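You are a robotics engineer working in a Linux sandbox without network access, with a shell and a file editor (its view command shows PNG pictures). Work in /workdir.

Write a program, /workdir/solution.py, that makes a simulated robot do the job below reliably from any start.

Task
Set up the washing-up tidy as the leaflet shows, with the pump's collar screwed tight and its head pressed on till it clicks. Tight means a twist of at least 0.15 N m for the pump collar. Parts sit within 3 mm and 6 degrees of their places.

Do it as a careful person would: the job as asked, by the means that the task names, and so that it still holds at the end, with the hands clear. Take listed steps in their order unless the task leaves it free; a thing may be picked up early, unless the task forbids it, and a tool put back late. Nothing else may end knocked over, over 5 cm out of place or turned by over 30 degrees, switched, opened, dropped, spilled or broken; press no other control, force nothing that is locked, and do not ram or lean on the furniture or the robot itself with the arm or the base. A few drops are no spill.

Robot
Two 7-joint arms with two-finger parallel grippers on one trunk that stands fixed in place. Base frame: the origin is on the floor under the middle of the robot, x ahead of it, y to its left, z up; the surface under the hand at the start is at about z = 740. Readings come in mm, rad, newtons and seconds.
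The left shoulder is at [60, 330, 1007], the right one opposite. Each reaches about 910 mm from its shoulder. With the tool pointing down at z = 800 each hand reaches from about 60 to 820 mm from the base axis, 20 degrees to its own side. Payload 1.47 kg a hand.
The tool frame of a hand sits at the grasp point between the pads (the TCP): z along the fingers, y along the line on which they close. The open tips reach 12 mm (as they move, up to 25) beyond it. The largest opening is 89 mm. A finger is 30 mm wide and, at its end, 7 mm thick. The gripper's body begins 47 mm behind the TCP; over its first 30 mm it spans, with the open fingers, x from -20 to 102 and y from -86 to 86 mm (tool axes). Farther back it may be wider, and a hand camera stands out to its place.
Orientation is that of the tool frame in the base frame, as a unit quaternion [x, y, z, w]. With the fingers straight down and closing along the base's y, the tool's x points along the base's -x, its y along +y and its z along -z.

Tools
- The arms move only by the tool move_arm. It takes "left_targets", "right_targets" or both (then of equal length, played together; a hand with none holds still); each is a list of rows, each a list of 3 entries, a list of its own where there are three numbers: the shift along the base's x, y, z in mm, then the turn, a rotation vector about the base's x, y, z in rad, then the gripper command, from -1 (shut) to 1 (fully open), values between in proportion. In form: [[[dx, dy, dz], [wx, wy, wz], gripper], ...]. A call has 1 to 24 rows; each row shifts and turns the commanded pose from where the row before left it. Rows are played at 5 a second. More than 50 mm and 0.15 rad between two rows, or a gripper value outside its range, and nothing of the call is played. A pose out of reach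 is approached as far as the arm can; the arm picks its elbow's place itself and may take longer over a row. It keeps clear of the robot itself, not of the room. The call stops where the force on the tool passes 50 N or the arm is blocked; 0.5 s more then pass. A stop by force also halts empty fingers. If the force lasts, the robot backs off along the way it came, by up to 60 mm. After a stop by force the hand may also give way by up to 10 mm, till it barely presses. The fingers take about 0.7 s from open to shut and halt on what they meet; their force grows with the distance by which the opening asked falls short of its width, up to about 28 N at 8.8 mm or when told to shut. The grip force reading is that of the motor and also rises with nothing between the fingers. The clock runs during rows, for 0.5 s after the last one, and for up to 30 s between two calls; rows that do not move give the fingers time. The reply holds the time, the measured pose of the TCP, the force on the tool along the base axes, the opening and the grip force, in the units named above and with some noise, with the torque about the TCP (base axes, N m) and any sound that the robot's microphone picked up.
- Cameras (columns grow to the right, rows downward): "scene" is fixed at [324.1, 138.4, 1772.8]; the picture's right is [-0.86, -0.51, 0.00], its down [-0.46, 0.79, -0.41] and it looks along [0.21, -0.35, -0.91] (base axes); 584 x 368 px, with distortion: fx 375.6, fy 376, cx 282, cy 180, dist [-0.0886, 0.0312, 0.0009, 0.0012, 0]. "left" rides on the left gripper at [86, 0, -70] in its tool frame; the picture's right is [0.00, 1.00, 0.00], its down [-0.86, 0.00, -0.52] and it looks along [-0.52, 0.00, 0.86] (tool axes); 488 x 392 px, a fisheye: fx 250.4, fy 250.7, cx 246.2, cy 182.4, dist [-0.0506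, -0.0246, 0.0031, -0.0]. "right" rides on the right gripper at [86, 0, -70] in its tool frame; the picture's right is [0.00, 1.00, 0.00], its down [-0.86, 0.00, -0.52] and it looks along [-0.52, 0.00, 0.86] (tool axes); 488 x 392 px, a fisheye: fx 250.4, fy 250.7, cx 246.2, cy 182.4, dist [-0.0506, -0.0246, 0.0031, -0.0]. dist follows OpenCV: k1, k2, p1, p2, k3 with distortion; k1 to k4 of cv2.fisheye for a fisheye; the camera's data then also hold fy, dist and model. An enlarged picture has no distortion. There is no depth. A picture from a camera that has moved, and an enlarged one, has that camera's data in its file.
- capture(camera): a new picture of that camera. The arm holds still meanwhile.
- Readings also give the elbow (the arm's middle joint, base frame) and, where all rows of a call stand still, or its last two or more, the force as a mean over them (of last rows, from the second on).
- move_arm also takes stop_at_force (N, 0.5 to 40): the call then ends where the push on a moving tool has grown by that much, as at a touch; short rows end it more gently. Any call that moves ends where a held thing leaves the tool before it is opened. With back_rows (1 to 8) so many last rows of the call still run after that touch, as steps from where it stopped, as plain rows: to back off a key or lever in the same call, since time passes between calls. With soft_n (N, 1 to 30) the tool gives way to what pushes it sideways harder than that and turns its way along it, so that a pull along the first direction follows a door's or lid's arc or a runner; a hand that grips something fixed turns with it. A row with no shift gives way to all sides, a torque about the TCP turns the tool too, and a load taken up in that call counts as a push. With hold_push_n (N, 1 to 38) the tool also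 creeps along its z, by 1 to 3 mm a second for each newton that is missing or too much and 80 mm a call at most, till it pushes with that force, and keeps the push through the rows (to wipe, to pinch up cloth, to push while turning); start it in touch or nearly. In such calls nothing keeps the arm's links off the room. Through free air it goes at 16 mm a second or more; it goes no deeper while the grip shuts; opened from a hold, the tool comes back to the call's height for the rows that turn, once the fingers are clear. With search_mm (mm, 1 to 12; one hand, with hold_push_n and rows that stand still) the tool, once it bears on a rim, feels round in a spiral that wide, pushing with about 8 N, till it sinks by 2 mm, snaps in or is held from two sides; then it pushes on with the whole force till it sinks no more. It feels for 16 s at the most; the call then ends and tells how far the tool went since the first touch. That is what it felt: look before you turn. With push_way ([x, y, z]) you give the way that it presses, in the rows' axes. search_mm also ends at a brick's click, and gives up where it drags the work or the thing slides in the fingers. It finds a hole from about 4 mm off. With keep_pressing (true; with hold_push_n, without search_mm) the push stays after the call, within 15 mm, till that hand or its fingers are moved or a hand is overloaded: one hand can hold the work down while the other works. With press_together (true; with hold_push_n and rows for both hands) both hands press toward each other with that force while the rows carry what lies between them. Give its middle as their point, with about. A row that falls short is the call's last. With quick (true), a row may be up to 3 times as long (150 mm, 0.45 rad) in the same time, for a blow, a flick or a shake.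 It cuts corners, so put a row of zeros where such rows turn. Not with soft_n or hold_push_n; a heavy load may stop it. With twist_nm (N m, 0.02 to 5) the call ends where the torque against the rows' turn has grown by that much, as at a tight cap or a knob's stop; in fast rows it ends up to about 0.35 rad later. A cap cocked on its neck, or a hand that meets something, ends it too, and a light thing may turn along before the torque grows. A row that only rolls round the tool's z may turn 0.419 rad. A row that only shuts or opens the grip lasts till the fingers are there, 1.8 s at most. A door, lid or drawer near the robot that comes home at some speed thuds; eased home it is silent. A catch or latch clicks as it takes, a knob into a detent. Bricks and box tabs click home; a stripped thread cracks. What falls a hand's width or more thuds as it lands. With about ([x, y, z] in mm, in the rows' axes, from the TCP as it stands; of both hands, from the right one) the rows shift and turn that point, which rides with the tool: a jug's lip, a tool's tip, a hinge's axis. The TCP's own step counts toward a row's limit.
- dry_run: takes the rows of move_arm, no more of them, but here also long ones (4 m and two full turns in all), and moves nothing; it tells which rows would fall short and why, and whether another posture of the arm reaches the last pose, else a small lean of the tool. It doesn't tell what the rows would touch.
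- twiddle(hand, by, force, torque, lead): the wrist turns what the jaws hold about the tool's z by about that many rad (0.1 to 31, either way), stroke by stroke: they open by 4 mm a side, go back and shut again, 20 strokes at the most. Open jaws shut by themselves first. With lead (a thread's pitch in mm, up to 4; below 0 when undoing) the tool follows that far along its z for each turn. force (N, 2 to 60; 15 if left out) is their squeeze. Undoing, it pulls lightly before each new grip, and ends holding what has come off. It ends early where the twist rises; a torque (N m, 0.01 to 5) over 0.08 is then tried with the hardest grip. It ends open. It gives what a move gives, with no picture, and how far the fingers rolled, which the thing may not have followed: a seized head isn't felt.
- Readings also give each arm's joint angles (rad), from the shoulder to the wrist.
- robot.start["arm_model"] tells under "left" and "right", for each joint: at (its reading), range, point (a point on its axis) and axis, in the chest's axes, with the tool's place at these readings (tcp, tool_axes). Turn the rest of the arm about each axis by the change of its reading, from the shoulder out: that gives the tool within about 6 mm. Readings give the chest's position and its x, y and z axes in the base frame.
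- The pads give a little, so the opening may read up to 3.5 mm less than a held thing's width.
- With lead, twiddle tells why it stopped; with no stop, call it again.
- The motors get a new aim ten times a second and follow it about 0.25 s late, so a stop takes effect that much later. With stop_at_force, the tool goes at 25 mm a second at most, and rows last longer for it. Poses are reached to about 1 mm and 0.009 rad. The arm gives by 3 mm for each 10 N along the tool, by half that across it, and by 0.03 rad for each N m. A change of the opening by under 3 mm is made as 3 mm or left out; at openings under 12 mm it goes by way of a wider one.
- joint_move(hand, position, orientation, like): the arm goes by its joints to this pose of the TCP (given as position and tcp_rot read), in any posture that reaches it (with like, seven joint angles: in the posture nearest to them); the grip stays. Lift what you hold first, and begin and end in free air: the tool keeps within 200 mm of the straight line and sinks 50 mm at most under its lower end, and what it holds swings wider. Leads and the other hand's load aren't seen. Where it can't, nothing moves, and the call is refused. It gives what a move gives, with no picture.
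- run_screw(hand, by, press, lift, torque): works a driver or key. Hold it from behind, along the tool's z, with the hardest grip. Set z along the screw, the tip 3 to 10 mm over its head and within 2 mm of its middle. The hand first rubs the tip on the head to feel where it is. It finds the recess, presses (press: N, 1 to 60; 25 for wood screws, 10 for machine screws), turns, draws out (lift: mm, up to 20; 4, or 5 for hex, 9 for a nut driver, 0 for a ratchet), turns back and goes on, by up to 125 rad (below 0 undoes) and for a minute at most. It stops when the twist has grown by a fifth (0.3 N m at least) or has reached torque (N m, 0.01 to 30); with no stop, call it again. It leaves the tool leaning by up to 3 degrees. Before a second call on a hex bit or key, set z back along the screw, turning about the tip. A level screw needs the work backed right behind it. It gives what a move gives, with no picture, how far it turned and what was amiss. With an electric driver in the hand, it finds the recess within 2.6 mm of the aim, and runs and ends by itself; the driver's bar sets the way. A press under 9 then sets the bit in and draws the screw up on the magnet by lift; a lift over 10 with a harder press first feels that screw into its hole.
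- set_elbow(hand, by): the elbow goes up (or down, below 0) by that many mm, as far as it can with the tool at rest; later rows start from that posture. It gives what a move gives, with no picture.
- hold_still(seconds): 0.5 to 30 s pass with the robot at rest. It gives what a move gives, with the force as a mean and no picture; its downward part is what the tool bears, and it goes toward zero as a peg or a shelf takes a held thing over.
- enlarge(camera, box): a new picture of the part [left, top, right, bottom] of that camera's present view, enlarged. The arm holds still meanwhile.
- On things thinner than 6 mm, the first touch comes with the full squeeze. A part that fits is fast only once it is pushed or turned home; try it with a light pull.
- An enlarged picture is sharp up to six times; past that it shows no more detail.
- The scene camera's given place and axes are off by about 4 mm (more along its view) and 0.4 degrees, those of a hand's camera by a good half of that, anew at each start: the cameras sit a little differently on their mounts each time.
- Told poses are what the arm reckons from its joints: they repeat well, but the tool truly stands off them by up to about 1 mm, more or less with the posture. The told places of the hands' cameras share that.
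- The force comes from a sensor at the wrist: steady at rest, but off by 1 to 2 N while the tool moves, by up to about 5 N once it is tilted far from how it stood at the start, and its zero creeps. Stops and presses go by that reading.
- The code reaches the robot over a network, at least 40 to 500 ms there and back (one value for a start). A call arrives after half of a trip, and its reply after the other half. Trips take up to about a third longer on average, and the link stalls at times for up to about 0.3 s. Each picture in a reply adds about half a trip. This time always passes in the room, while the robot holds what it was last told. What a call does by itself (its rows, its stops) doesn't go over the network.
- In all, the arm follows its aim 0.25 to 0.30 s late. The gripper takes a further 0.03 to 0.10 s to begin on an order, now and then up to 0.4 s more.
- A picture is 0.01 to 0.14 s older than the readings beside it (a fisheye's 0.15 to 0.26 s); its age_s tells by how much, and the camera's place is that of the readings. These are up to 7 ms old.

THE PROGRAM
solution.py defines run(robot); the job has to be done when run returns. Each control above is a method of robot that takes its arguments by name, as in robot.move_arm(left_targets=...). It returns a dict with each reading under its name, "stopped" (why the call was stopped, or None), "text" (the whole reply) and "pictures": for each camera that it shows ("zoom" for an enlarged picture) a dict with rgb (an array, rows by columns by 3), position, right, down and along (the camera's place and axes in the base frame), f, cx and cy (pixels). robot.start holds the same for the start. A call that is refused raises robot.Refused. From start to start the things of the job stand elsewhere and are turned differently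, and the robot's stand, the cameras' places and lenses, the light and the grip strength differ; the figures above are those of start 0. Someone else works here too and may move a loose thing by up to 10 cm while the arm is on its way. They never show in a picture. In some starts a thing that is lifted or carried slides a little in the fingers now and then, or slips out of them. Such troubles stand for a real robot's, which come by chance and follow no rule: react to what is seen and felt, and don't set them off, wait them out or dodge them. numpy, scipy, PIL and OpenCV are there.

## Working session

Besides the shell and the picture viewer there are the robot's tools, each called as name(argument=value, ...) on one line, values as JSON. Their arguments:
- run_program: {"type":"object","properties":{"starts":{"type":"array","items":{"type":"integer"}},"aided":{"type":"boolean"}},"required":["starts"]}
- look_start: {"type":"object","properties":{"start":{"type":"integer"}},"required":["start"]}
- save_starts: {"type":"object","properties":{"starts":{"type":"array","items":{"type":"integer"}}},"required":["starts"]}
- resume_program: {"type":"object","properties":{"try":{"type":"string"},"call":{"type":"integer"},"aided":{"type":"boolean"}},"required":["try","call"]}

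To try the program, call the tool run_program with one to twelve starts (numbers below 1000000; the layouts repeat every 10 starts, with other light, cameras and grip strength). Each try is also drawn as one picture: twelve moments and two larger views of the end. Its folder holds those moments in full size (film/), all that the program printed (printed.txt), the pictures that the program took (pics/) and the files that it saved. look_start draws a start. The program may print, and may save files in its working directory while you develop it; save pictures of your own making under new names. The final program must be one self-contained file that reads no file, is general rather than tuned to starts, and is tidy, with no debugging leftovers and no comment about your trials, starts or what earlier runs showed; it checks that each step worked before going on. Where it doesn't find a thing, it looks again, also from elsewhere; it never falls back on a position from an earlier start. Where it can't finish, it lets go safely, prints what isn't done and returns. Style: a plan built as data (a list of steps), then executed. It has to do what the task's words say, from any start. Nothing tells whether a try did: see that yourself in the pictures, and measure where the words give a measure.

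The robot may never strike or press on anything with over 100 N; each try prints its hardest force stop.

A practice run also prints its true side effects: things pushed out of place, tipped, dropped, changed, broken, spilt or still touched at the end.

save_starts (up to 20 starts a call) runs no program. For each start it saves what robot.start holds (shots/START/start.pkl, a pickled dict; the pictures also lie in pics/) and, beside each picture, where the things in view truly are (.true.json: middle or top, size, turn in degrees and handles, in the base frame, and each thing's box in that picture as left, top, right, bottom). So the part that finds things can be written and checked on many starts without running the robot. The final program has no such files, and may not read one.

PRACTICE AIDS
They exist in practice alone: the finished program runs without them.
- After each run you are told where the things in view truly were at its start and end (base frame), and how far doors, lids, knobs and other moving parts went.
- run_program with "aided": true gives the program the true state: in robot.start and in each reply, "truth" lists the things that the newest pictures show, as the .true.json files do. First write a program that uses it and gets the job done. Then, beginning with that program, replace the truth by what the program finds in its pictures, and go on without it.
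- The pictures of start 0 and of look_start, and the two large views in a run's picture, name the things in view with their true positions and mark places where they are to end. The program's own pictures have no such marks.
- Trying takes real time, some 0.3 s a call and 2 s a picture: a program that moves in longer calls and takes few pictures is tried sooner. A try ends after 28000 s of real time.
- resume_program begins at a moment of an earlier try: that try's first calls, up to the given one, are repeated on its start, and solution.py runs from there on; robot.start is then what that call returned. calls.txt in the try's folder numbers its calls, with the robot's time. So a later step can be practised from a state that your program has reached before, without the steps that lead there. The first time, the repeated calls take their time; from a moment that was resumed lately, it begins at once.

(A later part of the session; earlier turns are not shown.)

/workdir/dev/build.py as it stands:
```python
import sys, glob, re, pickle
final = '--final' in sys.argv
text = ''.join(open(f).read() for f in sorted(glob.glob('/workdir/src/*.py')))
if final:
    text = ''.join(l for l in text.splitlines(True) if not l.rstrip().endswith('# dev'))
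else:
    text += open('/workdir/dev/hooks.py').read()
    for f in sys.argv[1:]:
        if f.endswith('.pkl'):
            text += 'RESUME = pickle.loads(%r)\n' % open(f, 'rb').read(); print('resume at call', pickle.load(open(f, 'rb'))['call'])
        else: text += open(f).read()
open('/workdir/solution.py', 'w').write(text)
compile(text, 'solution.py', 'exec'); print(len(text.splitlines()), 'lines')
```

```bash
cd /workdir && cat src/e_search.py
```

```text
# ---------------------------------------------------------------- searching pictures for a thing

BENCH = np.array([[250, -680], [1050, 680]])    # the corners of the area in which things are sought
BINS = 8                                        # edge directions that are told apart
UNBOUNDED = 5000                                # a depth beyond everything
ASPECTS = spread_ways(128)
CHANCE = np.random.default_rng(1)


def tones_of(rgb):
    """Colours as warmth, greenness and lightness, each on a log scale."""
    red, green, blue = np.moveaxis(np.log(rgb), -1, 0)
    return np.stack([red - blue, green - (red + blue) / 2, green], axis=-1)


@lru_cache(None)
def sketches(mesh):
    """For each aspect of a mesh: 40 edge points, the directions of those edges, and 12 points on its faces."""
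    skin, normals = mesh.scatter(150)
    drawn = []
    for aspect in ASPECTS:
        axes = rot(turn_onto(Z, -aspect))
        camera = Pinhole(pose_of(mesh.middle + (400 + mesh.radius) * aspect, axes), 500, (0, 0))
        points, ways, _ = camera.edge_points(mesh, np.eye(4), 160)
        facing = np.where(camera.hidden(skin, [(mesh, np.eye(4))]), -1, normals @ aspect)
        faces = skin[facing >= min(0.35, facing.max())]
        points, ways, faces = (each[np.linspace(0, len(each) - 1, count).astype(int)]
                               for each, count in ((points, 40), (ways, 40), (faces, 12)))
        drawn.append(np.vstack([points, points + ways, faces]))
    return np.array(drawn, np.float32)


class Relief:
    """The height of whatever is known to stand on the bench: of what can bear a thing, and of what is only in the way."""
    CELL = 3.0

    def __init__(self, things):
        self.heights, self.roofs = (np.full((np.ptp(BENCH, axis=0) / self.CELL).astype(int), level, np.float32) for level in (TABLE, 0))
        for thing in things:
            points = carry(thing.pose, thing.skin)
            np.maximum.at(self.heights if thing.bears else self.roofs, self.cells(points), np.float32(points[:, 2]))
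        self.heights, self.roofs = (cv2.erode(cv2.dilate(each, np.ones((3, 3))), np.ones((5, 5))) for each in (self.heights, self.roofs))
        self.floors = cv2.erode(np.minimum(self.heights, TABLE + 10), np.ones((5, 5)))

    def cells(self, points):
        cells = np.clip(((points[..., :2] - BENCH[0]) / self.CELL).astype(int), 0, np.array(self.heights.shape) - 1)
        return cells[..., 0], cells[..., 1]

    def ground(self, points):
        """The height of the bench or the board under these points; near the board's edge, that of the bench."""
        return self.floors[self.cells(points)]

    def admits(self, thing, poses):
        """Which poses leave the thing in front of what is only in the way."""
        points = carry(poses, thing.balls[::6, :3])
        return (points[..., 2] > self.roofs[self.cells(points)] - 8).all(axis=-1)

    def settle(self, thing, poses):
        """The poses raised or lowered till the thing touches what is under it."""
        points = carry(poses, thing.feet)
        return shifted(poses, np.outer((self.heights[self.cells(points)] - points[..., 2]).max(axis=1), Z))


class Evidence:
    """What one view tells of a thing: where edges run, where its colour shows, and how far the sight is free."""

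    def __init__(self, view, thing, others):
        self.view, self.thing, self.maps = view, thing, {}
        self.scale = float(view.f * max(-view.pose[2, 2], 0.4) / (view.eye[2] - TABLE - 20))
        self.free, self.distances = self.free_depths(others), self.edge_distances(others)
        off = (tones_of((view.rgb + 3) / view.arm.white) - tones_of(thing.colour)) / (0.18, 0.06, 0.5)
        self.tint = cv2.dilate(np.float32(1 / (1 + ((off ** 2).sum(axis=2) / 3) ** 2)), self.disc(1))

    def disc(self, radius):
        return cv2.getStructuringElement(cv2.MORPH_ELLIPSE, (2 * round(radius * self.scale) + 1,) * 2)

    def nearest_depths(self, clouds, radius):
        """For each pixel, the depth of the nearest of these points, each taken as a disc of that radius."""
        depths = np.full(self.view.size[::-1], UNBOUNDED, np.float32)
        for pixels, depth in map(self.view.project, clouds):
            shown = self.view.inside(pixels, 0) & (depth > 1)
            np.minimum.at(depths, tuple(pixels[shown].astype(int).T[::-1]), depth[shown])
        return cv2.erode(depths, self.disc(radius))

    def free_depths(self, others):
        """How far each pixel sees past the robot and the other things."""
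        free = self.nearest_depths([carry(other.pose, other.skin) for other in others], 2.5) + 15
        for (column, row), depth, radius in zip(*self.view.project(self.view.balls[:, :3]), self.view.balls[:, 3]):
            if depth > radius + 5:
                cv2.circle(free, (int(column), int(row)), int((radius + 1) * self.view.f / depth), 0, -1)
        return np.pad(free[3:-3, 3:-3], 3)

    def edge_distances(self, others):
        """For each direction, how far each pixel is from an edge that runs about that way and isn't another thing's."""
        outlines = [carry(other.pose, self.view.edge_points(other.mesh, other.pose, int(8 * other.mesh.radius))[0]) for other in others]
        edges, across = self.view.edge_map
        edges = edges & (self.nearest_depths(outlines, 3) == UNBOUNDED)
        return np.array([cv2.distanceTransform(np.uint8(~edges | (np.abs(np.cos(across - way)) > 0.36)), cv2.DIST_L2, 3)
                         for way in np.arange(BINS) * np.pi / BINS])

    def spots(self, pixels):
        """Flat indices into the picture."""
        column, row = (np.clip(pixels[..., i], 0, self.view.size[i] - 1).astype(np.int32) for i in (0, 1))
        return row * self.view.size[0] + column

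    def appeal(self, points):
        """How much the picture looks like the thing round each point, and whether it shows the point."""
        reach = self.thing.mesh.radius * self.scale
        crossed = [cv2.blur(np.float32(edges < 2 * self.scale), (int(2 * reach) | 1,) * 2) for edges in self.distances]
        busy = np.max([np.minimum(crossed[i], crossed[i - BINS // 2]) for i in range(BINS // 2)], axis=0)
        tinted = cv2.blur(self.tint, (int(0.6 * reach) | 1,) * 2)
        pixels, depth = self.view.project(points)
        spots = self.spots(pixels)
        shown = self.free.take(spots) > depth
        return shown * (np.minimum(busy * self.thing.mesh.radius, 2) * tinted).take(spots), shown

    def tally(self, poses, blur):
        """For each pose, sums over its sketch: edge points met, edge points shown, face points in its colour, face points shown."""
        view, mesh = self.view, self.thing.mesh
        local = (inv(view.pose) @ poses).astype(np.float32)
        middles = carry(local, mesh.middle[None])[:, 0]
        live = view.inside(middles[:, :2] / np.maximum(middles[:, 2:], 1) * view.f + view.centre, -mesh.radius * self.scale / 2)
        aspect = (np.einsum('ni,nij->nj', -middles[live], local[live, :3, :3]) @ ASPECTS.T).argmax(axis=1)
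        points = carry(local[live], sketches(mesh)[aspect])
        pixels = points[..., :2] / np.maximum(points[..., 2:], 1) * np.float32(view.f) + view.centre.astype(np.float32)
        spots = self.spots(pixels)
        shown = self.free.take(spots) > points[..., 2]
        bins = np.rint(heading(pixels[:, 40:80] - pixels[:, :40]) * (BINS / np.pi)).astype(np.int32) % BINS
        met = self.nearness(blur).take(bins * self.free.size + spots[:, :40]) / 100
        sums = np.zeros((4, len(poses)))
        sums[:, live] = [part.mean(axis=1) for part in (met * shown[:, :40], shown[:, :40],
                                                        self.tint.take(spots[:, 80:]) * shown[:, 80:], shown[:, 80:])]
        return sums * min(self.scale, 1)

    def nearness(self, blur):
        """For each direction and pixel: how near an edge is, less what mere clutter would give, in hundredths."""
        if blur not in self.maps:
            near = 100 * np.exp(-0.5 * np.minimum(self.distances / float(max(blur * self.scale, 1.2)), 5) ** 2)
            self.maps[blur] = np.int8([each - 0.6 * cv2.blur(each, (int(14 * blur * self.scale) | 1,) * 2) for each in near])
        return self.maps[blur]


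class Search:
    """Seeks a thing that lies still among other things, in some views."""

    def __init__(self, thing, views, others):
        self.thing, self.views, self.bodies = thing, views, [(other.mesh, other.pose) for other in others]
        self.evidence = [Evidence(view, thing, others) for view in views]
        self.relief = Relief(other for other in others if other not in thing.stack)

    def rate(self, poses, blur):
        """How well the pictures bear out each pose by its edges, and by its colour."""
        met, edges, tinted, faces = sum(each.tally(poses, blur) for each in self.evidence)
        return met / (edges + 0.35), tinted / (faces + 0.02)

    def merits(self, poses, blur):
        edges, colour = self.rate(poses, blur)
        return edges * (0.15 + colour) * self.relief.admits(self.thing, poses)

    def scatter(self, rest, area, count):
        """Poses like `rest`, some of them leaning, strewn over those spots of an area that look promising."""
        spots = np.column_stack([CHANCE.uniform(*area, (6 * count, 2)), np.zeros(6 * count)])
        spots[:, 2] = self.relief.heights[self.relief.cells(spots)]
        appeal, shown = np.sum([each.appeal(spots + carry(rest, self.thing.mesh.middle)) for each in self.evidence], axis=0)
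        odds = (appeal / (shown + 0.5)) ** 2 + 1e-9
        leaning = CHANCE.random((count, 1)) < (0.3 if self.thing.pinches else 0)
        axes = rot(CHANCE.normal(size=(count, 3)) * (0.4, 0.4, 0) * leaning) @ rot(np.outer(CHANCE.uniform(*self.thing.headings, count), Z))
        return pose_of(CHANCE.choice(spots, count, p=odds / odds.sum()), axes) @ rest

    def climb(self, poses, litter=14):
        """Improves the best of many poses by random steps; gives (merit, pose) pairs."""
        thing, middle, radius = self.thing, self.thing.mesh.middle, self.thing.mesh.radius
        blur, broods = max(4.5, 0.09 * radius), poses[:, None]
        for keep in np.geomspace(len(poses) / 40, 20, 6).astype(int):
            broods = self.relief.settle(thing, broods.reshape(-1, 4, 4)).reshape(broods.shape)
            merits = self.merits(broods.reshape(-1, 4, 4), blur).reshape(broods.shape[:2])
            best = np.argsort(-merits.max(axis=1))[:keep]
            parents, merits = broods[best, merits.argmax(axis=1)[best]], merits.max(axis=1)[best]
            blur = max(0.75 * blur, 1.5)
            steps = CHANCE.normal(size=(keep, litter, 6)) * blur * CHANCE.uniform(0.2, 1.3, (keep, litter, 1))
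            steps[:, 0] = 0
            turns = rot(steps[..., 3:].reshape(-1, 3) * (1 if thing.pinches else Z) / radius).reshape(keep, litter, 3, 3)
            broods = pose_of(carry(parents, middle[None]) + steps[..., :3], turns @ parents[:, None, :3, :3]) @ pose_of(-middle)
        return list(zip(merits, parents))

    def candidates(self, area, homes=(), count=12000):
        """The likeliest poses in an area or among those of the homes, the best first."""
        found = [max(zip(1.6 * self.merits(poses, 2.0), poses), key=itemgetter(0)) for poses in homes]
        for rest in self.thing.rests:
            for merit, pose in self.climb(self.scatter(rest, area, count)):
                spot = carry(pose, self.thing.mesh.middle)[:2]
                if length(spot - np.clip(spot, *area)) < 30:
                    found.append((merit, pose))
        found.sort(key=itemgetter(0), reverse=True)
        distinct, alike = [], 0.04 * self.thing.mesh.radius + 1.2
        for merit, pose in found:
            if merit > max(0.5 * found[0][0], 0.05) and all(self.thing.apart(pose, other) > alike for other in distinct):
                distinct.append(pose)
                MERITS[id(pose)] = merit  # dev
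        return distinct

    def refine(self, pose):
        """Fits the thing from this pose; it is taken to lie level on what is under it unless the pictures speak against that."""
        thing = self.thing
        start = Guess(thing, pose, LOOSE, ground=self.relief.ground) if thing.pinches else Guess(thing, pose, 2 * LEVEL)
        free = max((fit([replace(start)], self.views, self.bodies, blurs)[0] for blurs in (FINE, WIDE + FINE)), key=attrgetter('score'))
        ups = (np.array(thing.rests)[:, None] @ spins(thing.sides))[..., 2, :3].reshape(-1, 3) @ free.pose[:3, :3].T
        up = ups[np.argmax(ups[:, 2])]
        if angle_between(up, Z) > 16 * DEG:
            return free
        flat = twisted(free.pose, np.hstack([np.zeros(3), turn_onto(up, Z)]), free.middle)
        settled = self.relief.settle(thing, flat[None])[0]
        level = Guess(thing, settled, GROUNDED) if abs(settled[2, 3] - flat[2, 3]) < 4 else Guess(thing, flat, LEVEL)
        fit([level], self.views, self.bodies, WIDE[-1:] + FINE)
        return level if level.score > 0.88 * free.score else free

    def convinces(self, guess):
        """Whether a fit has the thing's edges and colour, in a place where it can be."""
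        doubted = self.thing.wiry and (guess.scores < SURE)[guess.shares > 0.5].any()
        return (guess.score > SURE and guess.closure > CLOSED and not doubted and self.relief.admits(self.thing, guess.pose)
                and self.rate(guess.pose[None], 2.0)[1][0] > 0.3)

    def best(self, poses):
        """The best fit from any of these poses, an upright one being preferred; None if none is convincing."""
        guesses = [self.refine(pose) for pose in poses]
        for guess in guesses: note(self, guess)  # dev
        best = max(filter(self.convinces, guesses), key=lambda guess: guess.gain * (1 + 0.15 * guess.pose[2, 2]), default=None)
        best = best and refit(best, self.views, self.bodies)
        if guesses: show(best or guesses[0], self.views, self.bodies, best is None)  # dev
        return best
```

```bash
cd /workdir && python3 dev/build.py --final && python3 dev/lint.py; wc solution.py; grep -n "# dev\|open(\|pickle\|truth" solution.py; cp solution.py old/final_c_candidate.py; rm -rf old/src_c; cp -r src old/src_c
```

```text
2311 lines
unused top: ['run']
stored only: set()
shadows __init__ {'corners'}
shadows hidden {'corners'}
UNDEFINED room {'parked'}
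longest line 140 over 140: 0
[]
  2311  14745 119004 solution.py
```

```bash
cd /workdir && cat src/j_job.py
```

```text
# ---------------------------------------------------------------- handling the parts

TIGHT = 0.23        # the twist to which the collar is screwed, in N m
PITCH = 3.0         # of its thread


def come_near(rig, arm, at, grip):
    """Brings the hand, opened for a grip, to where it can slide in to the pose `at`."""
    rig.open_to(arm, gap_for(grip['width']))
    rig.travel(arm, withdrawn(at, grip['stand_off']), at)


def slide_in(rig, arm, at, grip):
    """Slides the open fingers in to the pose `at`, a little higher where they catch; tells whether they got there."""
    if not rig.slide(arm, withdrawn(at, grip['stand_off'] - 12), 5, stop_at_force=6):
        for goal in (at, shifted(at, 2.5 * Z)):
            if rig.slide(arm, goal, 4, stop_at_force=5):
                rig.slide(arm, shifted(arm.tool, 1.5 * Z))
            if length((arm.tool - at)[:3, 3]) < 4.5:
                return True
    return False


def close_on(rig, arm, thing, at, grip):
    """Slides the fingers round a thing, shuts them and checks that they hold it."""
    there = slide_in(rig, arm, at, grip)
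    if there:
        rig.open_to(arm, 0)
    log('   gripped', arm.opening, 'of', grip['width'], 'off', np.round(twist_between(at, arm.tool, np.zeros(3))[:3], 1), 'force', arm.force)  # dev
    if not there or abs(arm.opening - grip['width'] + 1) > 3.5:
        let_go(rig, arm, grip)
        thing.misses.append(grip)
        thing.lose()
        raise Setback(f'the fingers missed the {thing.name}')


def let_go(rig, arm, grip):
    rig.open_to(arm, gap_for(grip['width']))
    rig.slide(arm, withdrawn(arm.tool, grip['stand_off']), 5, stop_at_force=12)


def check_hold(rig, arm):
    """Measures how the load lies in the fingers."""
    thing = arm.held
    views = two_views(rig, landmarks(thing), corners(thing, 18), [thing], arm)
    if measure(rig, [guess_hold(rig, arm, views)], views):
        raise Setback(f'the {thing.name} is not seen in the fingers')


def pick_up(rig, thing, move):
    """Takes a last look at a thing, lifts it and measures how it lies in the fingers; False if it is not as planned."""
    arm, grip, thing.pose = move.arm, move.grip, move.start
    come_near(rig, arm, move.start @ grip['tool'], grip)
    confirm(rig, thing, arm)
    change = twist_between(move.start, thing.pose, thing.mesh.middle)
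    if length(change[:3]) > 5 or length(change[3:]) > 9 * DEG:
        log('   changed', np.round(change, 2))  # dev
        return False
    move.start = thing.pose
    close_on(rig, arm, thing, move.start @ grip['tool'], grip)
    rise = rig.room(arm, thing).rise(thing, thing.pose)
    arm.held, arm.hold, arm.grip, arm.source = thing, inv(arm.tool) @ thing.pose, grip, arm.tool
    if rig.slide(arm, shifted(arm.tool, rise * Z), 5, stop_at_force=12):
        release_at(rig, arm, arm.source)
        thing.lose()
        raise Setback(f'the {thing.name} does not come free')
    check_hold(rig, arm)
    return True


def lower(rig, arm, at, height):
    """Lowers the tool to `at`, gently from that height on, till its load bears; tells how far above `at` that was."""
    for above, step, force in ((height, 4, 6), (3, 3, 6), (-8, 1, 4)):
        if arm.tool[2, 3] > at[2, 3] + above and rig.slide(arm, shifted(at, above * Z), step, stop_at_force=force):
            break
    log('   bears at', np.round(twist_between(at, arm.tool, np.zeros(3)) * [1, 1, 1, 57.3, 57.3, 57.3], 1), 'force', arm.force)  # dev
    return arm.tool[2, 3] - at[2, 3]


def release_at(rig, arm, at):
    lower(rig, arm, at, 10)
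    let_go(rig, arm, arm.grip)


def set_down(rig, arm, at):
    """Carries the load to where the tool has the pose `at`, and leaves it there."""
    rig.travel(arm, shifted(at, rig.room(arm).rise(arm.held, at @ arm.hold) * Z), at)
    arm.held.stopovers += 1
    release_at(rig, arm, at)


def line_up(rig, arm, seat):
    """Holds the load just over its seat, lined up by sight; gives the tool's pose that seats it, or None if the load has swung."""
    for _ in range(4):
        views = seat_views(rig, seat, arm)
        unseen = measure(rig, [guess_hold(rig, arm, views), guess_upright(seat.base)], views)
        if seat.base in unseen:
            seat.base.lose()
        if unseen:
            raise Setback(f'the {unseen[0].name} is not seen where it should be')
        miss, at = seat.miss, seat.nearest @ inv(arm.hold)
        log('   miss', np.round(miss * [1, 1, 1, 57.3, 57.3, 57.3], 1))  # dev
        if length(miss[3:]) > 10 * DEG:
            rig.slide(arm, shifted(arm.tool, 25 * Z), 5, stop_at_force=12)
            return None
        rig.slide(arm, shifted(at, (seat.depth + HOVER) * Z), 5, stop_at_force=6)
        if length(miss[:2]) < 3 and length(miss[3:]) < 3 * DEG:
            return at
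    raise Setback(f'the {seat.part.name} does not stay in line')


def push_down(rig, arm, depth, most):
    """Presses straight down in small steps till a click, that depth or that many newtons; then eases off."""
    touch, unloaded, clicks = arm.tool, arm.force, rig.clicks
    for _ in range(14):
        sunk = touch[2, 3] - arm.tool[2, 3]
        if rig.clicks > clicks or sunk > depth or arm.force[2] - unloaded[2] > most:
            break
        rig.slide(arm, shifted(touch, -(sunk + 3) * Z), 1.5)
        log('   push', np.round((arm.tool - touch)[:3, 3], 1), arm.force - unloaded, rig.clicks)  # dev
    for _ in range(4):
        if arm.force[2] - unloaded[2] > 3:
            rig.slide(arm, shifted(arm.tool, (arm.force - unloaded) * (0.25, 0.25, 0.55)), 3)
            log('   ease', np.round((arm.tool - touch)[:3, 3], 1), arm.force - unloaded)  # dev


def sink_in(rig, arm, seat, at, asides):
    """Lowers the load into its seat and tells whether it went in.

    Where it catches on the rim, it is lowered again from where the hand has given way to, then from the spots aside.
    """
    for aside in [np.zeros(3), *asides]:
        for _ in range(3):
            short = lower(rig, arm, shifted(at, aside), seat.depth + 2.5)
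            if seat.push and short < seat.depth + 3:
                push_down(rig, arm, short + 2, seat.push)
            if arm.tool[2, 3] - at[2, 3] < seat.entered:
                return True
            aside = (arm.tool - at)[:3, 3] * (1, 1, 0)
        rig.slide(arm, shifted(at, aside + (seat.depth + 5) * Z), 5, stop_at_force=12)
    return False


def put_in(rig, seat, move):
    """Carries the load to its seat and lowers it in, lining it up anew where it stands on the rim; False if it has swung."""
    arm, hover = move.arm, (seat.depth + HOVER) * Z
    at = move.end @ inv(arm.hold)
    rig.travel(arm, shifted(at, hover + 15 * Z), at)
    for asides in ([], fan(1.4 * X, Z, 6), fan(2.6 * Y, Z, 9)):
        rig.slide(arm, shifted(at, hover), 5, stop_at_force=6)
        at = line_up(rig, arm, seat)
        if at is None:
            return False
        at = meddle(at, seat, len(asides))  # dev
        if sink_in(rig, arm, seat, at, asides):
            let_go(rig, arm, move.grip)
            return True
    raise Setback(f'the {seat.part.name} does not go in')


def drag(rig, thing, move):
    """Presses the finger tips on a thing and draws it along."""
    arm, at = move.arm, move.start @ move.grip['tool']
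    come_near(rig, arm, at, move.grip)
    confirm(rig, thing, arm)
    if thing.apart(thing.pose, move.start) < 2:
        rig.open_to(arm, 0)
        lower(rig, arm, at, 8)
        rig.slide(arm, shifted(arm.tool, (move.end - move.start)[:3, 3]), 3, hold_push_n=4, push_way=[0, 0, -1])
        rig.slide(arm, shifted(arm.tool, 25 * Z), 5, stop_at_force=12)
        thing.pose = move.end
        thing.lose()


def next_move(rig, seat, direct):
    part = seat.part
    rooms = {arm: rig.room(arm, part, parked=True) for arm in rig.arms}
    move = plan_move(rooms, seat, rig.things.board, direct)
    if move.kind is None and not any(arm.held for arm in rig.arms):
        move = plan_drag(rooms, part)
    if move.kind is None:
        raise NoWay(f'there is no way to move the {part.name}')
    log('  move', part.name, describe(move))  # dev
    return move


def deliver(rig, seat, direct):
    """Takes the part that is held to its seat or to a stopover, and tells whether it sits after that."""
    for _ in range(3):
        move = next_move(rig, seat, direct)
        if move.kind == 'set down':
            set_down(rig, move.arm, move.end @ inv(move.arm.hold))
            return False
        if put_in(rig, seat, move):
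            return inspect(rig, seat, move.arm)
    raise Setback(f'the {seat.part.name} keeps sliding in the fingers')


def advance(rig, seat, direct=True):
    """Makes one move with a part, and tells whether it sits after that."""
    need(rig, seat.part)
    move = next_move(rig, seat, direct)
    try:
        if move.kind == 'drag':
            drag(rig, seat.part, move)
            return False
        return pick_up(rig, seat.part, move) and deliver(rig, seat, direct)
    except NoRoute:
        seat.part.misses.append(move.grip)
        raise


def poise(rig, arm, pose, height):
    """Holds the load that high over a pose; gives the tool's pose that brings it there, or None if the load has swung."""
    at = pose @ inv(arm.hold)
    rig.travel(arm, shifted(at, (height + 15) * Z), at)
    check_hold(rig, arm)
    at = pose @ inv(arm.hold)
    if length(twist_between(arm.tool, at, np.zeros(3))[3:]) > 15 * DEG:
        return None
    rig.slide(arm, shifted(at, height * Z), 5, stop_at_force=6)
    return at


def rake_in(rig, part, move):
    """With the rail in hand, draws a part nearer; then puts the rail back, or lays it down if it has swung."""
    arm, holder, pull = move.arm, rig.seats.rail_holder, (move.end[1] - move.end[0])[:3, 3]
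    at = poise(rig, arm, move.end[0], 30)
    if at is not None:
        rig.slide(arm, at, 4, stop_at_force=4)
        rig.slide(arm, shifted(arm.tool, pull), 4, stop_at_force=6)
        part.pose = shifted(part.pose, 0.85 * (arm.tool - at)[:3, 3] * (1, 1, 0))
        rig.slide(arm, shifted(arm.tool, 45 * Z - 10 * unit(pull)), 5, stop_at_force=6)
        at = poise(rig, arm, move.start, holder.depth + HOVER)
    if at is not None and sink_in(rig, arm, holder, at, fan(1.4 * X, Z, 6)):
        let_go(rig, arm, move.grip)
    else:
        deliver(rig, rig.seats.rail, direct=False)
    part.lose()


def make_way(rig, part):
    """Sees to a part that no hand gets at, while the rail is still in its holder; tells whether there was anything to try.

    A part that lies far off is raked in with the rail. Otherwise the rail, which may be in the way, is laid on the board.
    """
    rail = rig.things.rail
    need(rig, rail)
    if part is rail or any(arm.held for arm in rig.arms) or not rig.seats.rail_holder.holds:
        return False
    move = plan_rake({arm: rig.room(arm, rail, part, parked=True) for arm in rig.arms}, rail, part)
    if move.kind: log('  rake', move.arm.hand, round(move.cost, 1), move.grip['tool'][:3].T.round(2).tolist(), (move.end[1] - move.end[0])[:3, 3])  # dev
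    if move.kind is None:
        advance(rig, rig.seats.rail, direct=False)
    elif pick_up(rig, rail, move):
        rake_in(rig, part, move)
    return True


def fit_part(rig, seat):
    """Brings a part to its seat, if need be by way of the board, and sees that it sits."""
    need(rig, seat.frame, seat.base, seat.part)
    if length(seat.miss[:3]) < 15 and inspect(rig, seat):
        return
    if seat.part.riders:
        raise Setback(f'the {seat.part.name} is off its place, with other parts on it')
    seat.base.riders.discard(seat.part)
    for _ in range(6):
        try:
            if advance(rig, seat):
                return
        except NoWay:
            if not make_way(rig, seat.part):
                seat.part.lose()
                raise
    raise Setback(f'the {seat.part.name} does not get to its place')


def come_over(rig, seat, grips):
    """Brings a hand straight over a seated part; gives the arm, the grip and the pose to slide down to."""
    part = seat.part
    options = [(cost, arm, grip, pose) for arm in rig.arms for grip, cost, pose in
               zip(grips, *rate_pose(levelled(part.pose, part.mesh.middle), part.sides, 25, arm, rig.room(arm, part, parked=True), grips))]
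    cost, arm, grip, pose = min(options, key=itemgetter(0))
    if cost == np.inf:
        raise Setback(f'no hand gets over the {part.name}')
    come_near(rig, arm, pose @ grip['tool'], grip)
    if not inspect(rig, seat, arm):
        raise Setback(f'the {part.name} has come off')
    return arm, grip, part.turned_like(levelled(part.pose, carry(grip['tool'], 15 * Z)), pose) @ grip['tool']


def top_grips(thing):
    return thing.grips[(thing.grips['flaw'] == 0) & (thing.grips['tool'][:, 2, 2] < -0.999)]


def screw_on(rig, seat):
    """Puts the collar on the flask's neck and turns it till the twist rises."""
    if seat.part not in seat.base.riders or seat.part.pose is None or seat.base.pose is None:
        fit_part(rig, seat)
    arm, grip, at = come_over(rig, seat, top_grips(seat.part))
    close_on(rig, arm, seat.part, at, grip)
    stopped = rig.call('twiddle', hand=arm.hand, by=22, force=20, torque=TIGHT, lead=PITCH)
    seat.part.pose = shifted(seat.part.pose, (arm.tool[2, 3] - at[2, 3]) * Z)
    let_go(rig, arm, grip)
    if not inspect(rig, seat, arm) or 'torque' not in (stopped or '') or seat.miss[2] < -3:
        raise Setback(f'the {seat.part.name} is not tight yet')
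    seat.part.pose = seat.nearest


def press_on(rig, seat):
    """Puts the head on the pump's stem; unless it has clicked by then, the finger tips press it home."""
    clicks = rig.clicks
    fit_part(rig, seat)
    if rig.clicks == clicks or seat.miss[2] < -3:
        top = pose_of(seat.part.top + tip_length(0) * Z, UPSIDE_DOWN)
        arm, _, at = come_over(rig, seat, np.concatenate([seat.part.grip(spin @ top, 0) for spin in spins(ROUND)]))
        rig.open_to(arm, 0)
        lower(rig, arm, at, 6)
        push_down(rig, arm, seat.loose + 4, 36)
        rig.slide(arm, shifted(at, 25 * Z))
        if not inspect(rig, seat, arm) or seat.miss[2] < -3:
            raise Setback(f'the {seat.part.name} is not home yet')


def straighten(rig, seat):
    """Grips a seated part that is turned or leans, and sets it straight as it stands."""
    arm, grip, at = come_over(rig, seat, top_grips(seat.part))
    if seat.askew.any():
        close_on(rig, arm, seat.part, at, grip)
        turn, foot = seat.askew, seat.part.pose[:3, 3]
        rig.slide(arm, twisted(arm.tool, turn, foot), 3)
        seat.part.pose = twisted(seat.part.pose, turn, foot)
        let_go(rig, arm, grip)
        inspect(rig, seat, arm)


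def set_true(rig, seat):
    """Sees that a part sits, and sits straight."""
    need(rig, seat.frame, seat.base, seat.part)
    if not seat.holds:
        fit_part(rig, seat)
    for _ in range(4):
        if seat.askew.any():
            straighten(rig, seat)
    if seat.askew.any():
        raise Setback(f'the {seat.part.name} does not stay straight')


def look_all_over(rig, *seats):
    """Looks at the finished tidy, and sees to any part that no longer sits."""
    tray = rig.things.tray
    need(rig, tray, *(seat.part for seat in seats))
    points = np.vstack([landmarks(seat.part)[::6] for seat in seats])
    views = two_views(rig, points, np.vstack([corners(thing, 5) for thing in tray.stack]), tray.stack)
    unseen = measure(rig, [Guess(thing, thing.pose, LEVEL) for thing in [seat.part for seat in reversed(seats)] + [tray]], views)
    for seat in seats:  # dev
        log('   final', seat.part.name, np.round(seat.miss * [1, 1, 1, 57.3, 57.3, 57.3], 1), seat.holds, seat.part in unseen)  # dev
    for seat in seats:
        if seat.part in unseen:
            inspect(rig, seat)
        set_true(rig, seat)


def draw_back(rig):
    for arm in rig.arms:
        rig.park(arm)


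def clear_hands(rig):
    """Puts back what is held, or at least down, and draws the hands away from the bench."""
    for arm in sorted(rig.arms, key=lambda arm: arm.held is not None):
        thing = arm.held
        with suppress(Setback):
            if arm.tool[2, 3] < TALLEST + 40:
                rise = rig.room(arm).rise(thing, arm.tool @ arm.hold) if thing else 50
                rig.slide(arm, shifted(arm.tool, rise * Z), 5, stop_at_force=8)
            if thing:
                set_down(rig, arm, arm.source)
        with suppress(Setback):
            if arm.held:
                release_at(rig, arm, shifted(arm.tool, (TABLE - carry(arm.tool @ arm.hold, thing.feet)[:, 2].min()) * Z))
            rig.park(arm)
        if thing:
            thing.lose()


# ---------------------------------------------------------------- the plan

TRIES = 8


@dataclass
class Step:
    title: str
    action: callable
    seats: tuple = ()


def make_plan(seats):
    return [Step('find the tray and the parts', survey),
            Step('set the sponge cradle into the middle pocket', fit_part, (seats.cradle,)),
            Step('set the brush dish into the round pocket', fit_part, (seats.dish,)),
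            Step('stand the brush in its dish', fit_part, (seats.brush,)),
            Step('stand the flask in the square pocket', fit_part, (seats.flask,)),
            Step('hang the pump barrel in the flask', fit_part, (seats.barrel,)),
            Step('screw the collar on tight', screw_on, (seats.collar,)),
            Step('press the pump head on till it clicks', press_on, (seats.head,)),
            Step('point the spout at the cradle', set_true, (seats.head,)),
            Step('stand the cloth rail in its holes', fit_part, (seats.rail,)),
            Step('set the cloth rail upright', set_true, (seats.rail,)),
            Step('check that all still sits', look_all_over, (seats.cradle, seats.dish, seats.brush, seats.flask, seats.head, seats.rail)),
            Step('draw the hands back', draw_back)]


def perform(rig, step):
    """Carries out a step, beginning it anew after a setback of any kind; tells whether it was done."""
    for _ in range(TRIES):
        try:
            step.action(rig, *step.seats)
            return True
        except Exception as setback:
            if not isinstance(setback, Setback): log('>>> CRASH', traceback.format_exc())  # dev
            print(f'{step.title}: {setback}')
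            clear_hands(rig)
    return False


def run(robot):
    robot = Counted(robot)  # dev
    rig = Rig(robot)
    rig = maybe_resumed(rig)  # dev
    plan = make_plan(rig.seats)
    for done, step in enumerate(plan):
        if skip_step(rig, done, step): continue  # dev
        if not perform(rig, step):
            print('Not done:', '; '.join(step.title for step in plan[done:]))
            verdict(rig)  # dev
            return
    print('The washing-up tidy is set up.')
    verdict(rig)  # dev
```

run_program(starts=[200,201,202,203,204,205,206,207,208,209,214,218])

```text
start 200: the program ran to its end; ended at 733 s after 408 calls; force stops 0; side effects: none; picture: runs/065_start200/film.png
truly, at the start (base frame, mm): sponge cradle middle [460.0, -304.0, 771.0], turned 124.0 degrees; brush dish middle [616.0, -305.0, 763.0], turned -90.0 degrees; palm brush middle [766.0, -261.0, 773.0], turned -93.0 degrees; square flask middle [546.0, 151.0, 810.0], turned -166.0 degrees; pump barrel middle [651.0, 95.0, 823.0], turned -90.0 degrees; cloth rail middle [704.0, -100.0, 823.0], turned -90.0 degrees; pump collar middle [803.0, -93.0, 749.0], turned -58.0 degrees; pump head middle [748.0, 75.0, 751.0], turned -24.0 degrees; tidy tray middle [561.0, -90.0, 762.0], turned -90.0 degrees; tidy parts board middle [586.0, -90.0, 767.0], turned -90.0 degrees
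truly, at the end (base frame, mm): sponge cradle middle [549.0, -90.0, 780.0], turned 90.0 degrees; brush dish middle [549.0, -172.0, 772.0], turned 58.0 degrees; palm brush middle [548.0, -171.0, 800.0], turned 7.0 degrees; square flask middle [562.0, -8.0, 819.0], turned -180.0 degrees; pump barrel middle [562.0, -8.0, 843.0], turned -121.0 degrees; cloth rail middle [598.0, -125.0, 828.0], turned 90.0 degrees; pump collar middle [562.0, -8.0, 876.0], turned 15.0 degrees; pump head middle [562.0, -26.0, 914.0], turned -90.0 degrees
The washing-up tidy is set up.

start 201: the program ran to its end; ended at 735 s after 415 calls; force stops 0; side effects: none; picture: runs/065_start201/film.png
truly, at the start (base frame, mm): sponge cradle middle [492.0, -235.0, 771.0], turned 97.0 degrees; brush dish middle [616.0, -205.0, 763.0], turned -90.0 degrees; palm brush middle [698.0, -176.0, 786.0], turned -84.0 degrees; square flask middle [585.0, 205.0, 810.0], turned -5.0 degrees; pump barrel middle [651.0, 195.0, 823.0], turned -90.0 degrees; cloth rail middle [704.0, 0.0, 823.0], turned -90.0 degrees; pump collar middle [742.0, 175.0, 749.0], turned 40.0 degrees; pump head middle [672.0, 29.0, 761.0], turned 88.0 degrees; tidy tray middle [561.0, 10.0, 762.0], turned -90.0 degrees; tidy parts board middle [586.0, 10.0, 767.0], turned -90.0 degrees
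truly, at the end (base frame, mm): sponge cradle middle [549.0, 10.0, 780.0], turned 90.0 degrees; brush dish middle [548.0, -72.0, 772.0], turned -170.0 degrees; palm brush middle [549.0, -71.0, 800.0], turned 83.0 degrees; square flask middle [562.0, 92.0, 819.0], turned -89.0 degrees; pump barrel middle [562.0, 93.0, 843.0], turned 135.0 degrees; cloth rail middle [598.0, -25.0, 828.0], turned -91.0 degrees; pump collar middle [562.0, 92.0, 876.0], turned -40.0 degrees; pump head middle [562.0, 75.0, 914.0], turned -91.0 degrees
The washing-up tidy is set up.

start 202: the program ran to its end; ended at 951 s after 471 calls; force stops 0; side effects: none; picture: runs/065_start202/film.png
truly, at the start (base frame, mm): sponge cradle middle [466.0, -341.0, 771.0], turned -111.0 degrees; brush dish middle [601.0, -260.0, 763.0], turned 168.0 degrees; palm brush middle [768.0, -261.0, 779.0], turned -13.0 degrees; square flask middle [561.0, 264.0, 766.0], turned -159.0 degrees; pump barrel middle [651.0, 95.0, 823.0], turned -90.0 degrees; cloth rail middle [704.0, -100.0, 823.0], turned -90.0 degrees; pump collar middle [688.0, -201.0, 759.0], turned 108.0 degrees; pump head middle [666.0, -62.0, 761.0], turned -90.0 degrees; tidy tray middle [561.0, -90.0, 762.0], turned -90.0 degrees; tidy parts board middle [586.0, -90.0, 767.0], turned -90.0 degrees
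truly, at the end (base frame, mm): sponge cradle middle [548.0, -90.0, 780.0], turned -90.0 degrees; brush dish middle [549.0, -172.0, 772.0], turned 57.0 degrees; palm brush middle [549.0, -171.0, 800.0], turned 116.0 degrees; square flask middle [561.0, -8.0, 819.0], turned 0.0 degrees; pump barrel middle [561.0, -8.0, 843.0], turned -132.0 degrees; cloth rail middle [598.0, -125.0, 828.0], turned 90.0 degrees; pump collar middle [561.0, -8.0, 876.0], turned 41.0 degrees; pump head middle [561.0, -26.0, 914.0], turned -91.0 degrees
stand the flask in the square pocket: the flask is not where it was
The washing-up tidy is set up.

start 203: the program ran to its end; ended at 882 s after 400 calls; force stops 0; side effects: none; picture: runs/065_start203/film.png
truly, at the start (base frame, mm): sponge cradle middle [427.0, -84.0, 766.0], turned -132.0 degrees; brush dish middle [643.0, -241.0, 763.0], turned 75.0 degrees; palm brush middle [716.0, -176.0, 786.0], turned -117.0 degrees; square flask middle [541.0, 160.0, 810.0], turned -84.0 degrees; pump barrel middle [651.0, 145.0, 823.0], turned -90.0 degrees; cloth rail middle [704.0, -50.0, 823.0], turned -90.0 degrees; pump collar middle [709.0, 119.0, 759.0], turned 129.0 degrees; pump head middle [793.0, 23.0, 751.0], turned -173.0 degrees; tidy tray middle [561.0, -40.0, 762.0], turned -90.0 degrees; tidy parts board middle [586.0, -40.0, 767.0], turned -90.0 degrees
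truly, at the end (base frame, mm): sponge cradle middle [548.0, -40.0, 780.0], turned 90.0 degrees; brush dish middle [549.0, -122.0, 772.0], turned 130.0 degrees; palm brush middle [549.0, -122.0, 800.0], turned -161.0 degrees; square flask middle [561.0, 42.0, 819.0], turned 90.0 degrees; pump barrel middle [561.0, 42.0, 843.0], turned 29.0 degrees; cloth rail middle [598.0, -75.0, 828.0], turned 90.0 degrees; pump collar middle [561.0, 42.0, 876.0], turned 101.0 degrees; pump head middle [561.0, 24.0, 913.0], turned -90.0 degrees
The washing-up tidy is set up.

start 204: the program ran to its end; ended at 849 s after 475 calls; force stops 0; side effects: none; picture: runs/065_start204/film.png
truly, at the start (base frame, mm): sponge cradle middle [538.0, -250.0, 771.0], turned -18.0 degrees; brush dish middle [773.0, 35.0, 753.0], turned 82.0 degrees; palm brush middle [645.0, -180.0, 786.0], turned -32.0 degrees; square flask middle [575.0, 270.0, 810.0], turned -65.0 degrees; pump barrel middle [651.0, 195.0, 823.0], turned -90.0 degrees; cloth rail middle [704.0, 0.0, 823.0], turned -90.0 degrees; pump collar middle [736.0, 138.0, 754.0], turned -104.0 degrees; pump head middle [657.0, 104.0, 761.0], turned -4.0 degrees; tidy tray middle [561.0, 10.0, 762.0], turned -90.0 degrees; tidy parts board middle [586.0, 10.0, 767.0], turned -90.0 degrees
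truly, at the end (base frame, mm): sponge cradle middle [548.0, 12.0, 780.0], turned 90.0 degrees; brush dish middle [549.0, -70.0, 772.0], turned 61.0 degrees; palm brush middle [548.0, -69.0, 800.0], turned -31.0 degrees; square flask middle [561.0, 95.0, 819.0], turned 1.0 degrees; pump barrel middle [561.0, 94.0, 843.0], turned -25.0 degrees; cloth rail middle [598.0, -22.0, 828.0], turned -90.0 degrees; pump collar middle [561.0, 95.0, 876.0], turned 58.0 degrees; pump head middle [561.0, 77.0, 914.0], turned -90.0 degrees
set the brush dish into the round pocket: the brush dish is not where it was
The washing-up tidy is set up.

start 205: the program ran to its end; ended at 979 s after 547 calls; force stops 0; side effects: none; picture: runs/065_start205/film.png
truly, at the start (base frame, mm): sponge cradle middle [481.0, -45.0, 767.0], turned -85.0 degrees; brush dish middle [666.0, -305.0, 763.0], turned -90.0 degrees; palm brush middle [745.0, -281.0, 786.0], turned -127.0 degrees; square flask middle [638.0, 88.0, 810.0], turned 23.0 degrees; pump barrel middle [701.0, 95.0, 823.0], turned -90.0 degrees; cloth rail middle [754.0, -100.0, 823.0], turned -90.0 degrees; pump collar middle [711.0, -160.0, 759.0], turned -88.0 degrees; pump head middle [876.0, -21.0, 751.0], turned -7.0 degrees; tidy tray middle [611.0, -90.0, 762.0], turned -90.0 degrees; tidy parts board middle [636.0, -90.0, 767.0], turned -90.0 degrees
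truly, at the end (base frame, mm): sponge cradle middle [598.0, -90.0, 780.0], turned -90.0 degrees; brush dish middle [599.0, -171.0, 772.0], turned 20.0 degrees; palm brush middle [599.0, -170.0, 800.0], turned 118.0 degrees; square flask middle [611.0, -8.0, 819.0], turned 0.0 degrees; pump barrel middle [610.0, -8.0, 843.0], turned -73.0 degrees; cloth rail middle [648.0, -125.0, 828.0], turned -90.0 degrees; pump collar middle [611.0, -8.0, 876.0], turned -127.0 degrees; pump head middle [610.0, -26.0, 914.0], turned -90.0 degrees
check that all still sits: the cloth rail has come off
check that all still sits: the cloth rail does not stay straight
The washing-up tidy is set up.

start 206: the program ran to its end; ended at 840 s after 457 calls; force stops 0; side effects: none; picture: runs/065_start206/film.png
truly, at the start (base frame, mm): sponge cradle middle [479.0, -146.0, 771.0], turned -129.0 degrees; brush dish middle [616.0, -155.0, 763.0], turned -90.0 degrees; palm brush middle [689.0, -70.0, 786.0], turned -99.0 degrees; square flask middle [569.0, 290.0, 810.0], turned -84.0 degrees; pump barrel middle [651.0, 245.0, 823.0], turned -90.0 degrees; cloth rail middle [704.0, 50.0, 823.0], turned -90.0 degrees; pump collar middle [707.0, 265.0, 759.0], turned 93.0 degrees; pump head middle [789.0, 45.0, 751.0], turned 120.0 degrees; tidy tray middle [561.0, 60.0, 762.0], turned -90.0 degrees
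truly, at the end (base frame, mm): sponge cradle middle [548.0, 60.0, 780.0], turned -90.0 degrees; brush dish middle [548.0, -21.0, 772.0], turned 27.0 degrees; palm brush middle [548.0, -22.0, 800.0], turned -97.0 degrees; square flask middle [560.0, 142.0, 819.0], turned -180.0 degrees; pump barrel middle [560.0, 142.0, 843.0], turned -32.0 degrees; cloth rail middle [598.0, 25.0, 828.0], turned -90.0 degrees; pump collar middle [560.0, 142.0, 876.0], turned 69.0 degrees; pump head middle [560.0, 124.0, 914.0], turned -90.0 degrees
The washing-up tidy is set up.

start 207: the program ran to its end; ended at 773 s after 444 calls; force stops 0; side effects: none; picture: runs/065_start207/film.png
truly, at the start (base frame, mm): sponge cradle middle [424.0, -158.0, 766.0], turned -159.0 degrees; brush dish middle [616.0, -255.0, 763.0], turned -90.0 degrees; palm brush middle [680.0, -238.0, 786.0], turned -85.0 degrees; square flask middle [625.0, 314.0, 766.0], turned 121.0 degrees; pump barrel middle [651.0, 145.0, 823.0], turned -90.0 degrees; cloth rail middle [704.0, -50.0, 823.0], turned -90.0 degrees; pump collar middle [789.0, 20.0, 749.0], turned -152.0 degrees; pump head middle [715.0, 156.0, 761.0], turned -70.0 degrees; tidy tray middle [561.0, -40.0, 762.0], turned -90.0 degrees; tidy parts board middle [586.0, -40.0, 767.0], turned -90.0 degrees; tidy leaflet middle [844.0, -309.0, 873.0], turned -88.0 degrees
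truly, at the end (base frame, mm): sponge cradle middle [549.0, -40.0, 780.0], turned 90.0 degrees; brush dish middle [549.0, -122.0, 772.0], turned -28.0 degrees; palm brush middle [549.0, -122.0, 800.0], turned -116.0 degrees; square flask middle [562.0, 43.0, 819.0], turned 90.0 degrees; pump barrel middle [561.0, 42.0, 843.0], turned 125.0 degrees; cloth rail middle [598.0, -75.0, 828.0], turned 90.0 degrees; pump collar middle [562.0, 43.0, 876.0], turned -88.0 degrees; pump head middle [561.0, 25.0, 914.0], turned -90.0 degrees
stand the flask in the square pocket: the fingers missed the flask
The washing-up tidy is set up.

start 208: the program ran to its end; ended at 879 s after 470 calls; force stops 0; side effects: none; picture: runs/065_start208/film.png
truly, at the start (base frame, mm): sponge cradle middle [489.0, -425.0, 766.0], turned -47.0 degrees; brush dish middle [718.0, -357.0, 763.0], turned 129.0 degrees; palm brush middle [765.0, -246.0, 778.0], turned -94.0 degrees; square flask middle [576.0, 22.0, 810.0], turned -85.0 degrees; pump barrel middle [651.0, 45.0, 823.0], turned -90.0 degrees; cloth rail middle [704.0, -150.0, 823.0], turned -90.0 degrees; pump collar middle [746.0, 65.0, 749.0], turned -171.0 degrees; pump head middle [663.0, -200.0, 761.0], turned 109.0 degrees; tidy tray middle [561.0, -140.0, 762.0], turned -90.0 degrees; tidy parts board middle [586.0, -140.0, 767.0], turned -90.0 degrees
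truly, at the end (base frame, mm): sponge cradle middle [548.0, -140.0, 780.0], turned 90.0 degrees; brush dish middle [549.0, -222.0, 772.0], turned 146.0 degrees; palm brush middle [548.0, -221.0, 800.0], turned 17.0 degrees; square flask middle [562.0, -58.0, 819.0], turned -180.0 degrees; pump barrel middle [562.0, -58.0, 843.0], turned -149.0 degrees; cloth rail middle [598.0, -175.0, 828.0], turned 90.0 degrees; pump collar middle [562.0, -58.0, 876.0], turned -64.0 degrees; pump head middle [562.0, -75.0, 914.0], turned -90.0 degrees; tidy tray middle [561.0, -140.0, 762.0], turned -90.0 degrees; red tape gun middle [390.0, 594.0, 769.0], turned 10.0 degrees
The washing-up tidy is set up.

start 209: the program ran to its end; ended at 848 s after 475 calls; force stops 0; side effects: none; picture: runs/065_start209/film.png
truly, at the start (base frame, mm): sponge cradle middle [444.0, 2.0, 770.0], turned -113.0 degrees; brush dish middle [616.0, -205.0, 763.0], turned -90.0 degrees; palm brush middle [671.0, -140.0, 786.0], turned -90.0 degrees; square flask middle [629.0, 370.0, 766.0], turned 75.0 degrees; pump barrel middle [651.0, 195.0, 823.0], turned -90.0 degrees; cloth rail middle [704.0, 0.0, 823.0], turned -90.0 degrees; pump collar middle [709.0, 212.0, 759.0], turned -3.0 degrees; pump head middle [666.0, 37.0, 761.0], turned -90.0 degrees; tidy tray middle [561.0, 10.0, 762.0], turned -90.0 degrees; tidy parts board middle [586.0, 10.0, 767.0], turned -90.0 degrees
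truly, at the end (base frame, mm): sponge cradle middle [548.0, 10.0, 780.0], turned 90.0 degrees; brush dish middle [549.0, -72.0, 772.0], turned 8.0 degrees; palm brush middle [549.0, -73.0, 800.0], turned 142.0 degrees; square flask middle [561.0, 92.0, 819.0], turned 91.0 degrees; pump barrel middle [562.0, 91.0, 843.0], turned 166.0 degrees; cloth rail middle [598.0, -25.0, 828.0], turned -90.0 degrees; pump collar middle [561.0, 92.0, 876.0], turned 166.0 degrees; pump head middle [562.0, 74.0, 914.0], turned -90.0 degrees
set the brush dish into the round pocket: the brush dish is not where it was
The washing-up tidy is set up.

start 214: the program ran to its end; ended at 1855 s after 1109 calls; force stops 0; side effects: none; picture: runs/065_start214/film.png
truly, at the start (base frame, mm): sponge cradle middle [538.0, -250.0, 771.0], turned -18.0 degrees; brush dish middle [773.0, 35.0, 753.0], turned 82.0 degrees; palm brush middle [645.0, -180.0, 786.0], turned -32.0 degrees; square flask middle [575.0, 270.0, 810.0], turned -65.0 degrees; pump barrel middle [651.0, 195.0, 823.0], turned -90.0 degrees; cloth rail middle [704.0, 0.0, 823.0], turned -90.0 degrees; pump collar middle [736.0, 138.0, 754.0], turned -104.0 degrees; pump head middle [657.0, 104.0, 761.0], turned -4.0 degrees; red tape gun middle [390.0, 744.0, 769.0], turned 10.0 degrees; tidy tray middle [561.0, 10.0, 762.0], turned -90.0 degrees; tidy parts board middle [586.0, 10.0, 767.0], turned -90.0 degrees; brown carton right top flap middle [448.0, 965.0, 744.0], turned to -0.0 degrees (shut 90.0, open 0.0); brown carton right wall middle [366.0, 965.0, 744.0], turned to 2.0 degrees (shut 90.0, open 0.0); brown carton back top flap middle [452.0, 995.0, 751.0], turned to 0.0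 degrees (shut 90.0, open 0.0)
truly, at the end (base frame, mm): sponge cradle middle [549.0, 10.0, 780.0], turned 90.0 degrees; brush dish middle [548.0, -72.0, 772.0], turned 122.0 degrees; palm brush middle [550.0, -72.0, 800.0], turned 65.0 degrees; square flask middle [561.0, 92.0, 819.0], turned 180.0 degrees; pump barrel middle [562.0, 92.0, 843.0], turned -108.0 degrees; cloth rail middle [704.0, 0.0, 823.0], turned -90.0 degrees; pump collar middle [984.0, 436.0, 758.0], turned 69.0 degrees; pump head middle [657.0, 104.0, 761.0], turned -4.0 degrees
truly, parts that move: brown carton right top flap turns from 90 (shut) to 0 (open) degrees: -0 at the start, -0 to -0 on the way, -0 at the end; brown carton right wall turns from 90 (shut) to 0 (open) degrees: 2 at the start, 2 to 2 on the way, 2 at the end; brown carton back top flap turns from 90 (shut) to 0 (open) degrees: 0 at the start, 0 to 0 on the way, 0 at the end
screw the collar on tight: the pump collar slipped out of the fingers
screw the collar on tight: the pump collar is not to be found
screw the collar on tight: the pump collar is not to be found
screw the collar on tight: the pump collar is not to be found
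screw the collar on tight: the pump collar is not to be found
screw the collar on tight: the pump collar is not to be found
screw the collar on tight: the pump collar is not to be found
screw the collar on tight: the pump collar is not to be found
Not done: screw the collar on tight; press the pump head on till it clicks; point the spout at the cradle; stand the cloth rail in its holes; set the cloth rail upright; check that all still sits; draw the hands back

start 218: the program ran to its end; ended at 1004 s after 514 calls; force stops 0; side effects: none; picture: runs/065_start218/film.png
truly, at the start (base frame, mm): sponge cradle middle [489.0, -425.0, 766.0], turned -47.0 degrees; brush dish middle [718.0, -357.0, 763.0], turned 129.0 degrees; palm brush middle [765.0, -246.0, 778.0], turned -94.0 degrees; square flask middle [576.0, 22.0, 810.0], turned -85.0 degrees; pump barrel middle [651.0, 45.0, 823.0], turned -90.0 degrees; cloth rail middle [704.0, -150.0, 823.0], turned -90.0 degrees; pump collar middle [746.0, 65.0, 749.0], turned -171.0 degrees; pump head middle [663.0, -200.0, 761.0], turned 109.0 degrees; red tape gun middle [390.0, 594.0, 769.0], turned 10.0 degrees; tidy tray middle [561.0, -140.0, 762.0], turned -90.0 degrees; tidy parts board middle [586.0, -140.0, 767.0], turned -90.0 degrees; brown carton right wall middle [366.0, 815.0, 744.0], turned to 2.0 degrees (shut 90.0, open 0.0); brown carton right top flap middle [448.0, 815.0, 744.0], turned to -0.0 degrees (shut 90.0, open 0.0); brown carton right bottom flap middle [283.0, 815.0, 744.0], turned to -0.0 degrees (shut 90.0, open 0.0); brown carton back wall middle [366.0, 845.0, 751.0], turned to 178.0 degrees (shut 90.0, open 0.0); brown carton back top flap middle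 [452.0, 845.0, 751.0], turned to 0.0 degrees (shut 90.0, open 0.0)
truly, at the end (base frame, mm): sponge cradle middle [549.0, -140.0, 780.0], turned -90.0 degrees; brush dish middle [548.0, -221.0, 772.0], turned -26.0 degrees; palm brush middle [548.0, -221.0, 800.0], turned 30.0 degrees; square flask middle [561.0, -58.0, 819.0], turned 91.0 degrees; pump barrel middle [561.0, -57.0, 843.0], turned -14.0 degrees; cloth rail middle [598.0, -175.0, 828.0], turned 90.0 degrees; pump collar middle [561.0, -58.0, 876.0], turned 74.0 degrees; pump head middle [561.0, -75.0, 914.0], turned -91.0 degrees; tidy tray middle [561.0, -140.0, 762.0], turned -90.0 degrees; red tape gun middle [390.0, 594.0, 769.0], turned 10.0 degrees
truly, parts that move: brown carton right wall turns from 90 (shut) to 0 (open) degrees: 2 at the start, 2 to 2 on the way, 2 at the end; brown carton right top flap turns from 90 (shut) to 0 (open) degrees: -0 at the start, -0 to -0 on the way, -0 at the end; brown carton right bottom flap turns from 90 (shut) to 0 (open) degrees: -0 at the start, -0 to -0 on the way, -0 at the end; brown carton back wall turns from 90 (shut) to 0 (open) degrees: 178 at the start, 178 to 178 on the way, 178 at the end; brown carton back top flap turns from 90 (shut) to 0 (open) degrees: 0 at the start, 0 to 0 on the way, 0 at the end
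set the sponge cradle into the middle pocket: the sponge cradle slipped out of the fingers
set the brush dish into the round pocket: the brush dish is not where it was
The washing-up tidy is set up.
```

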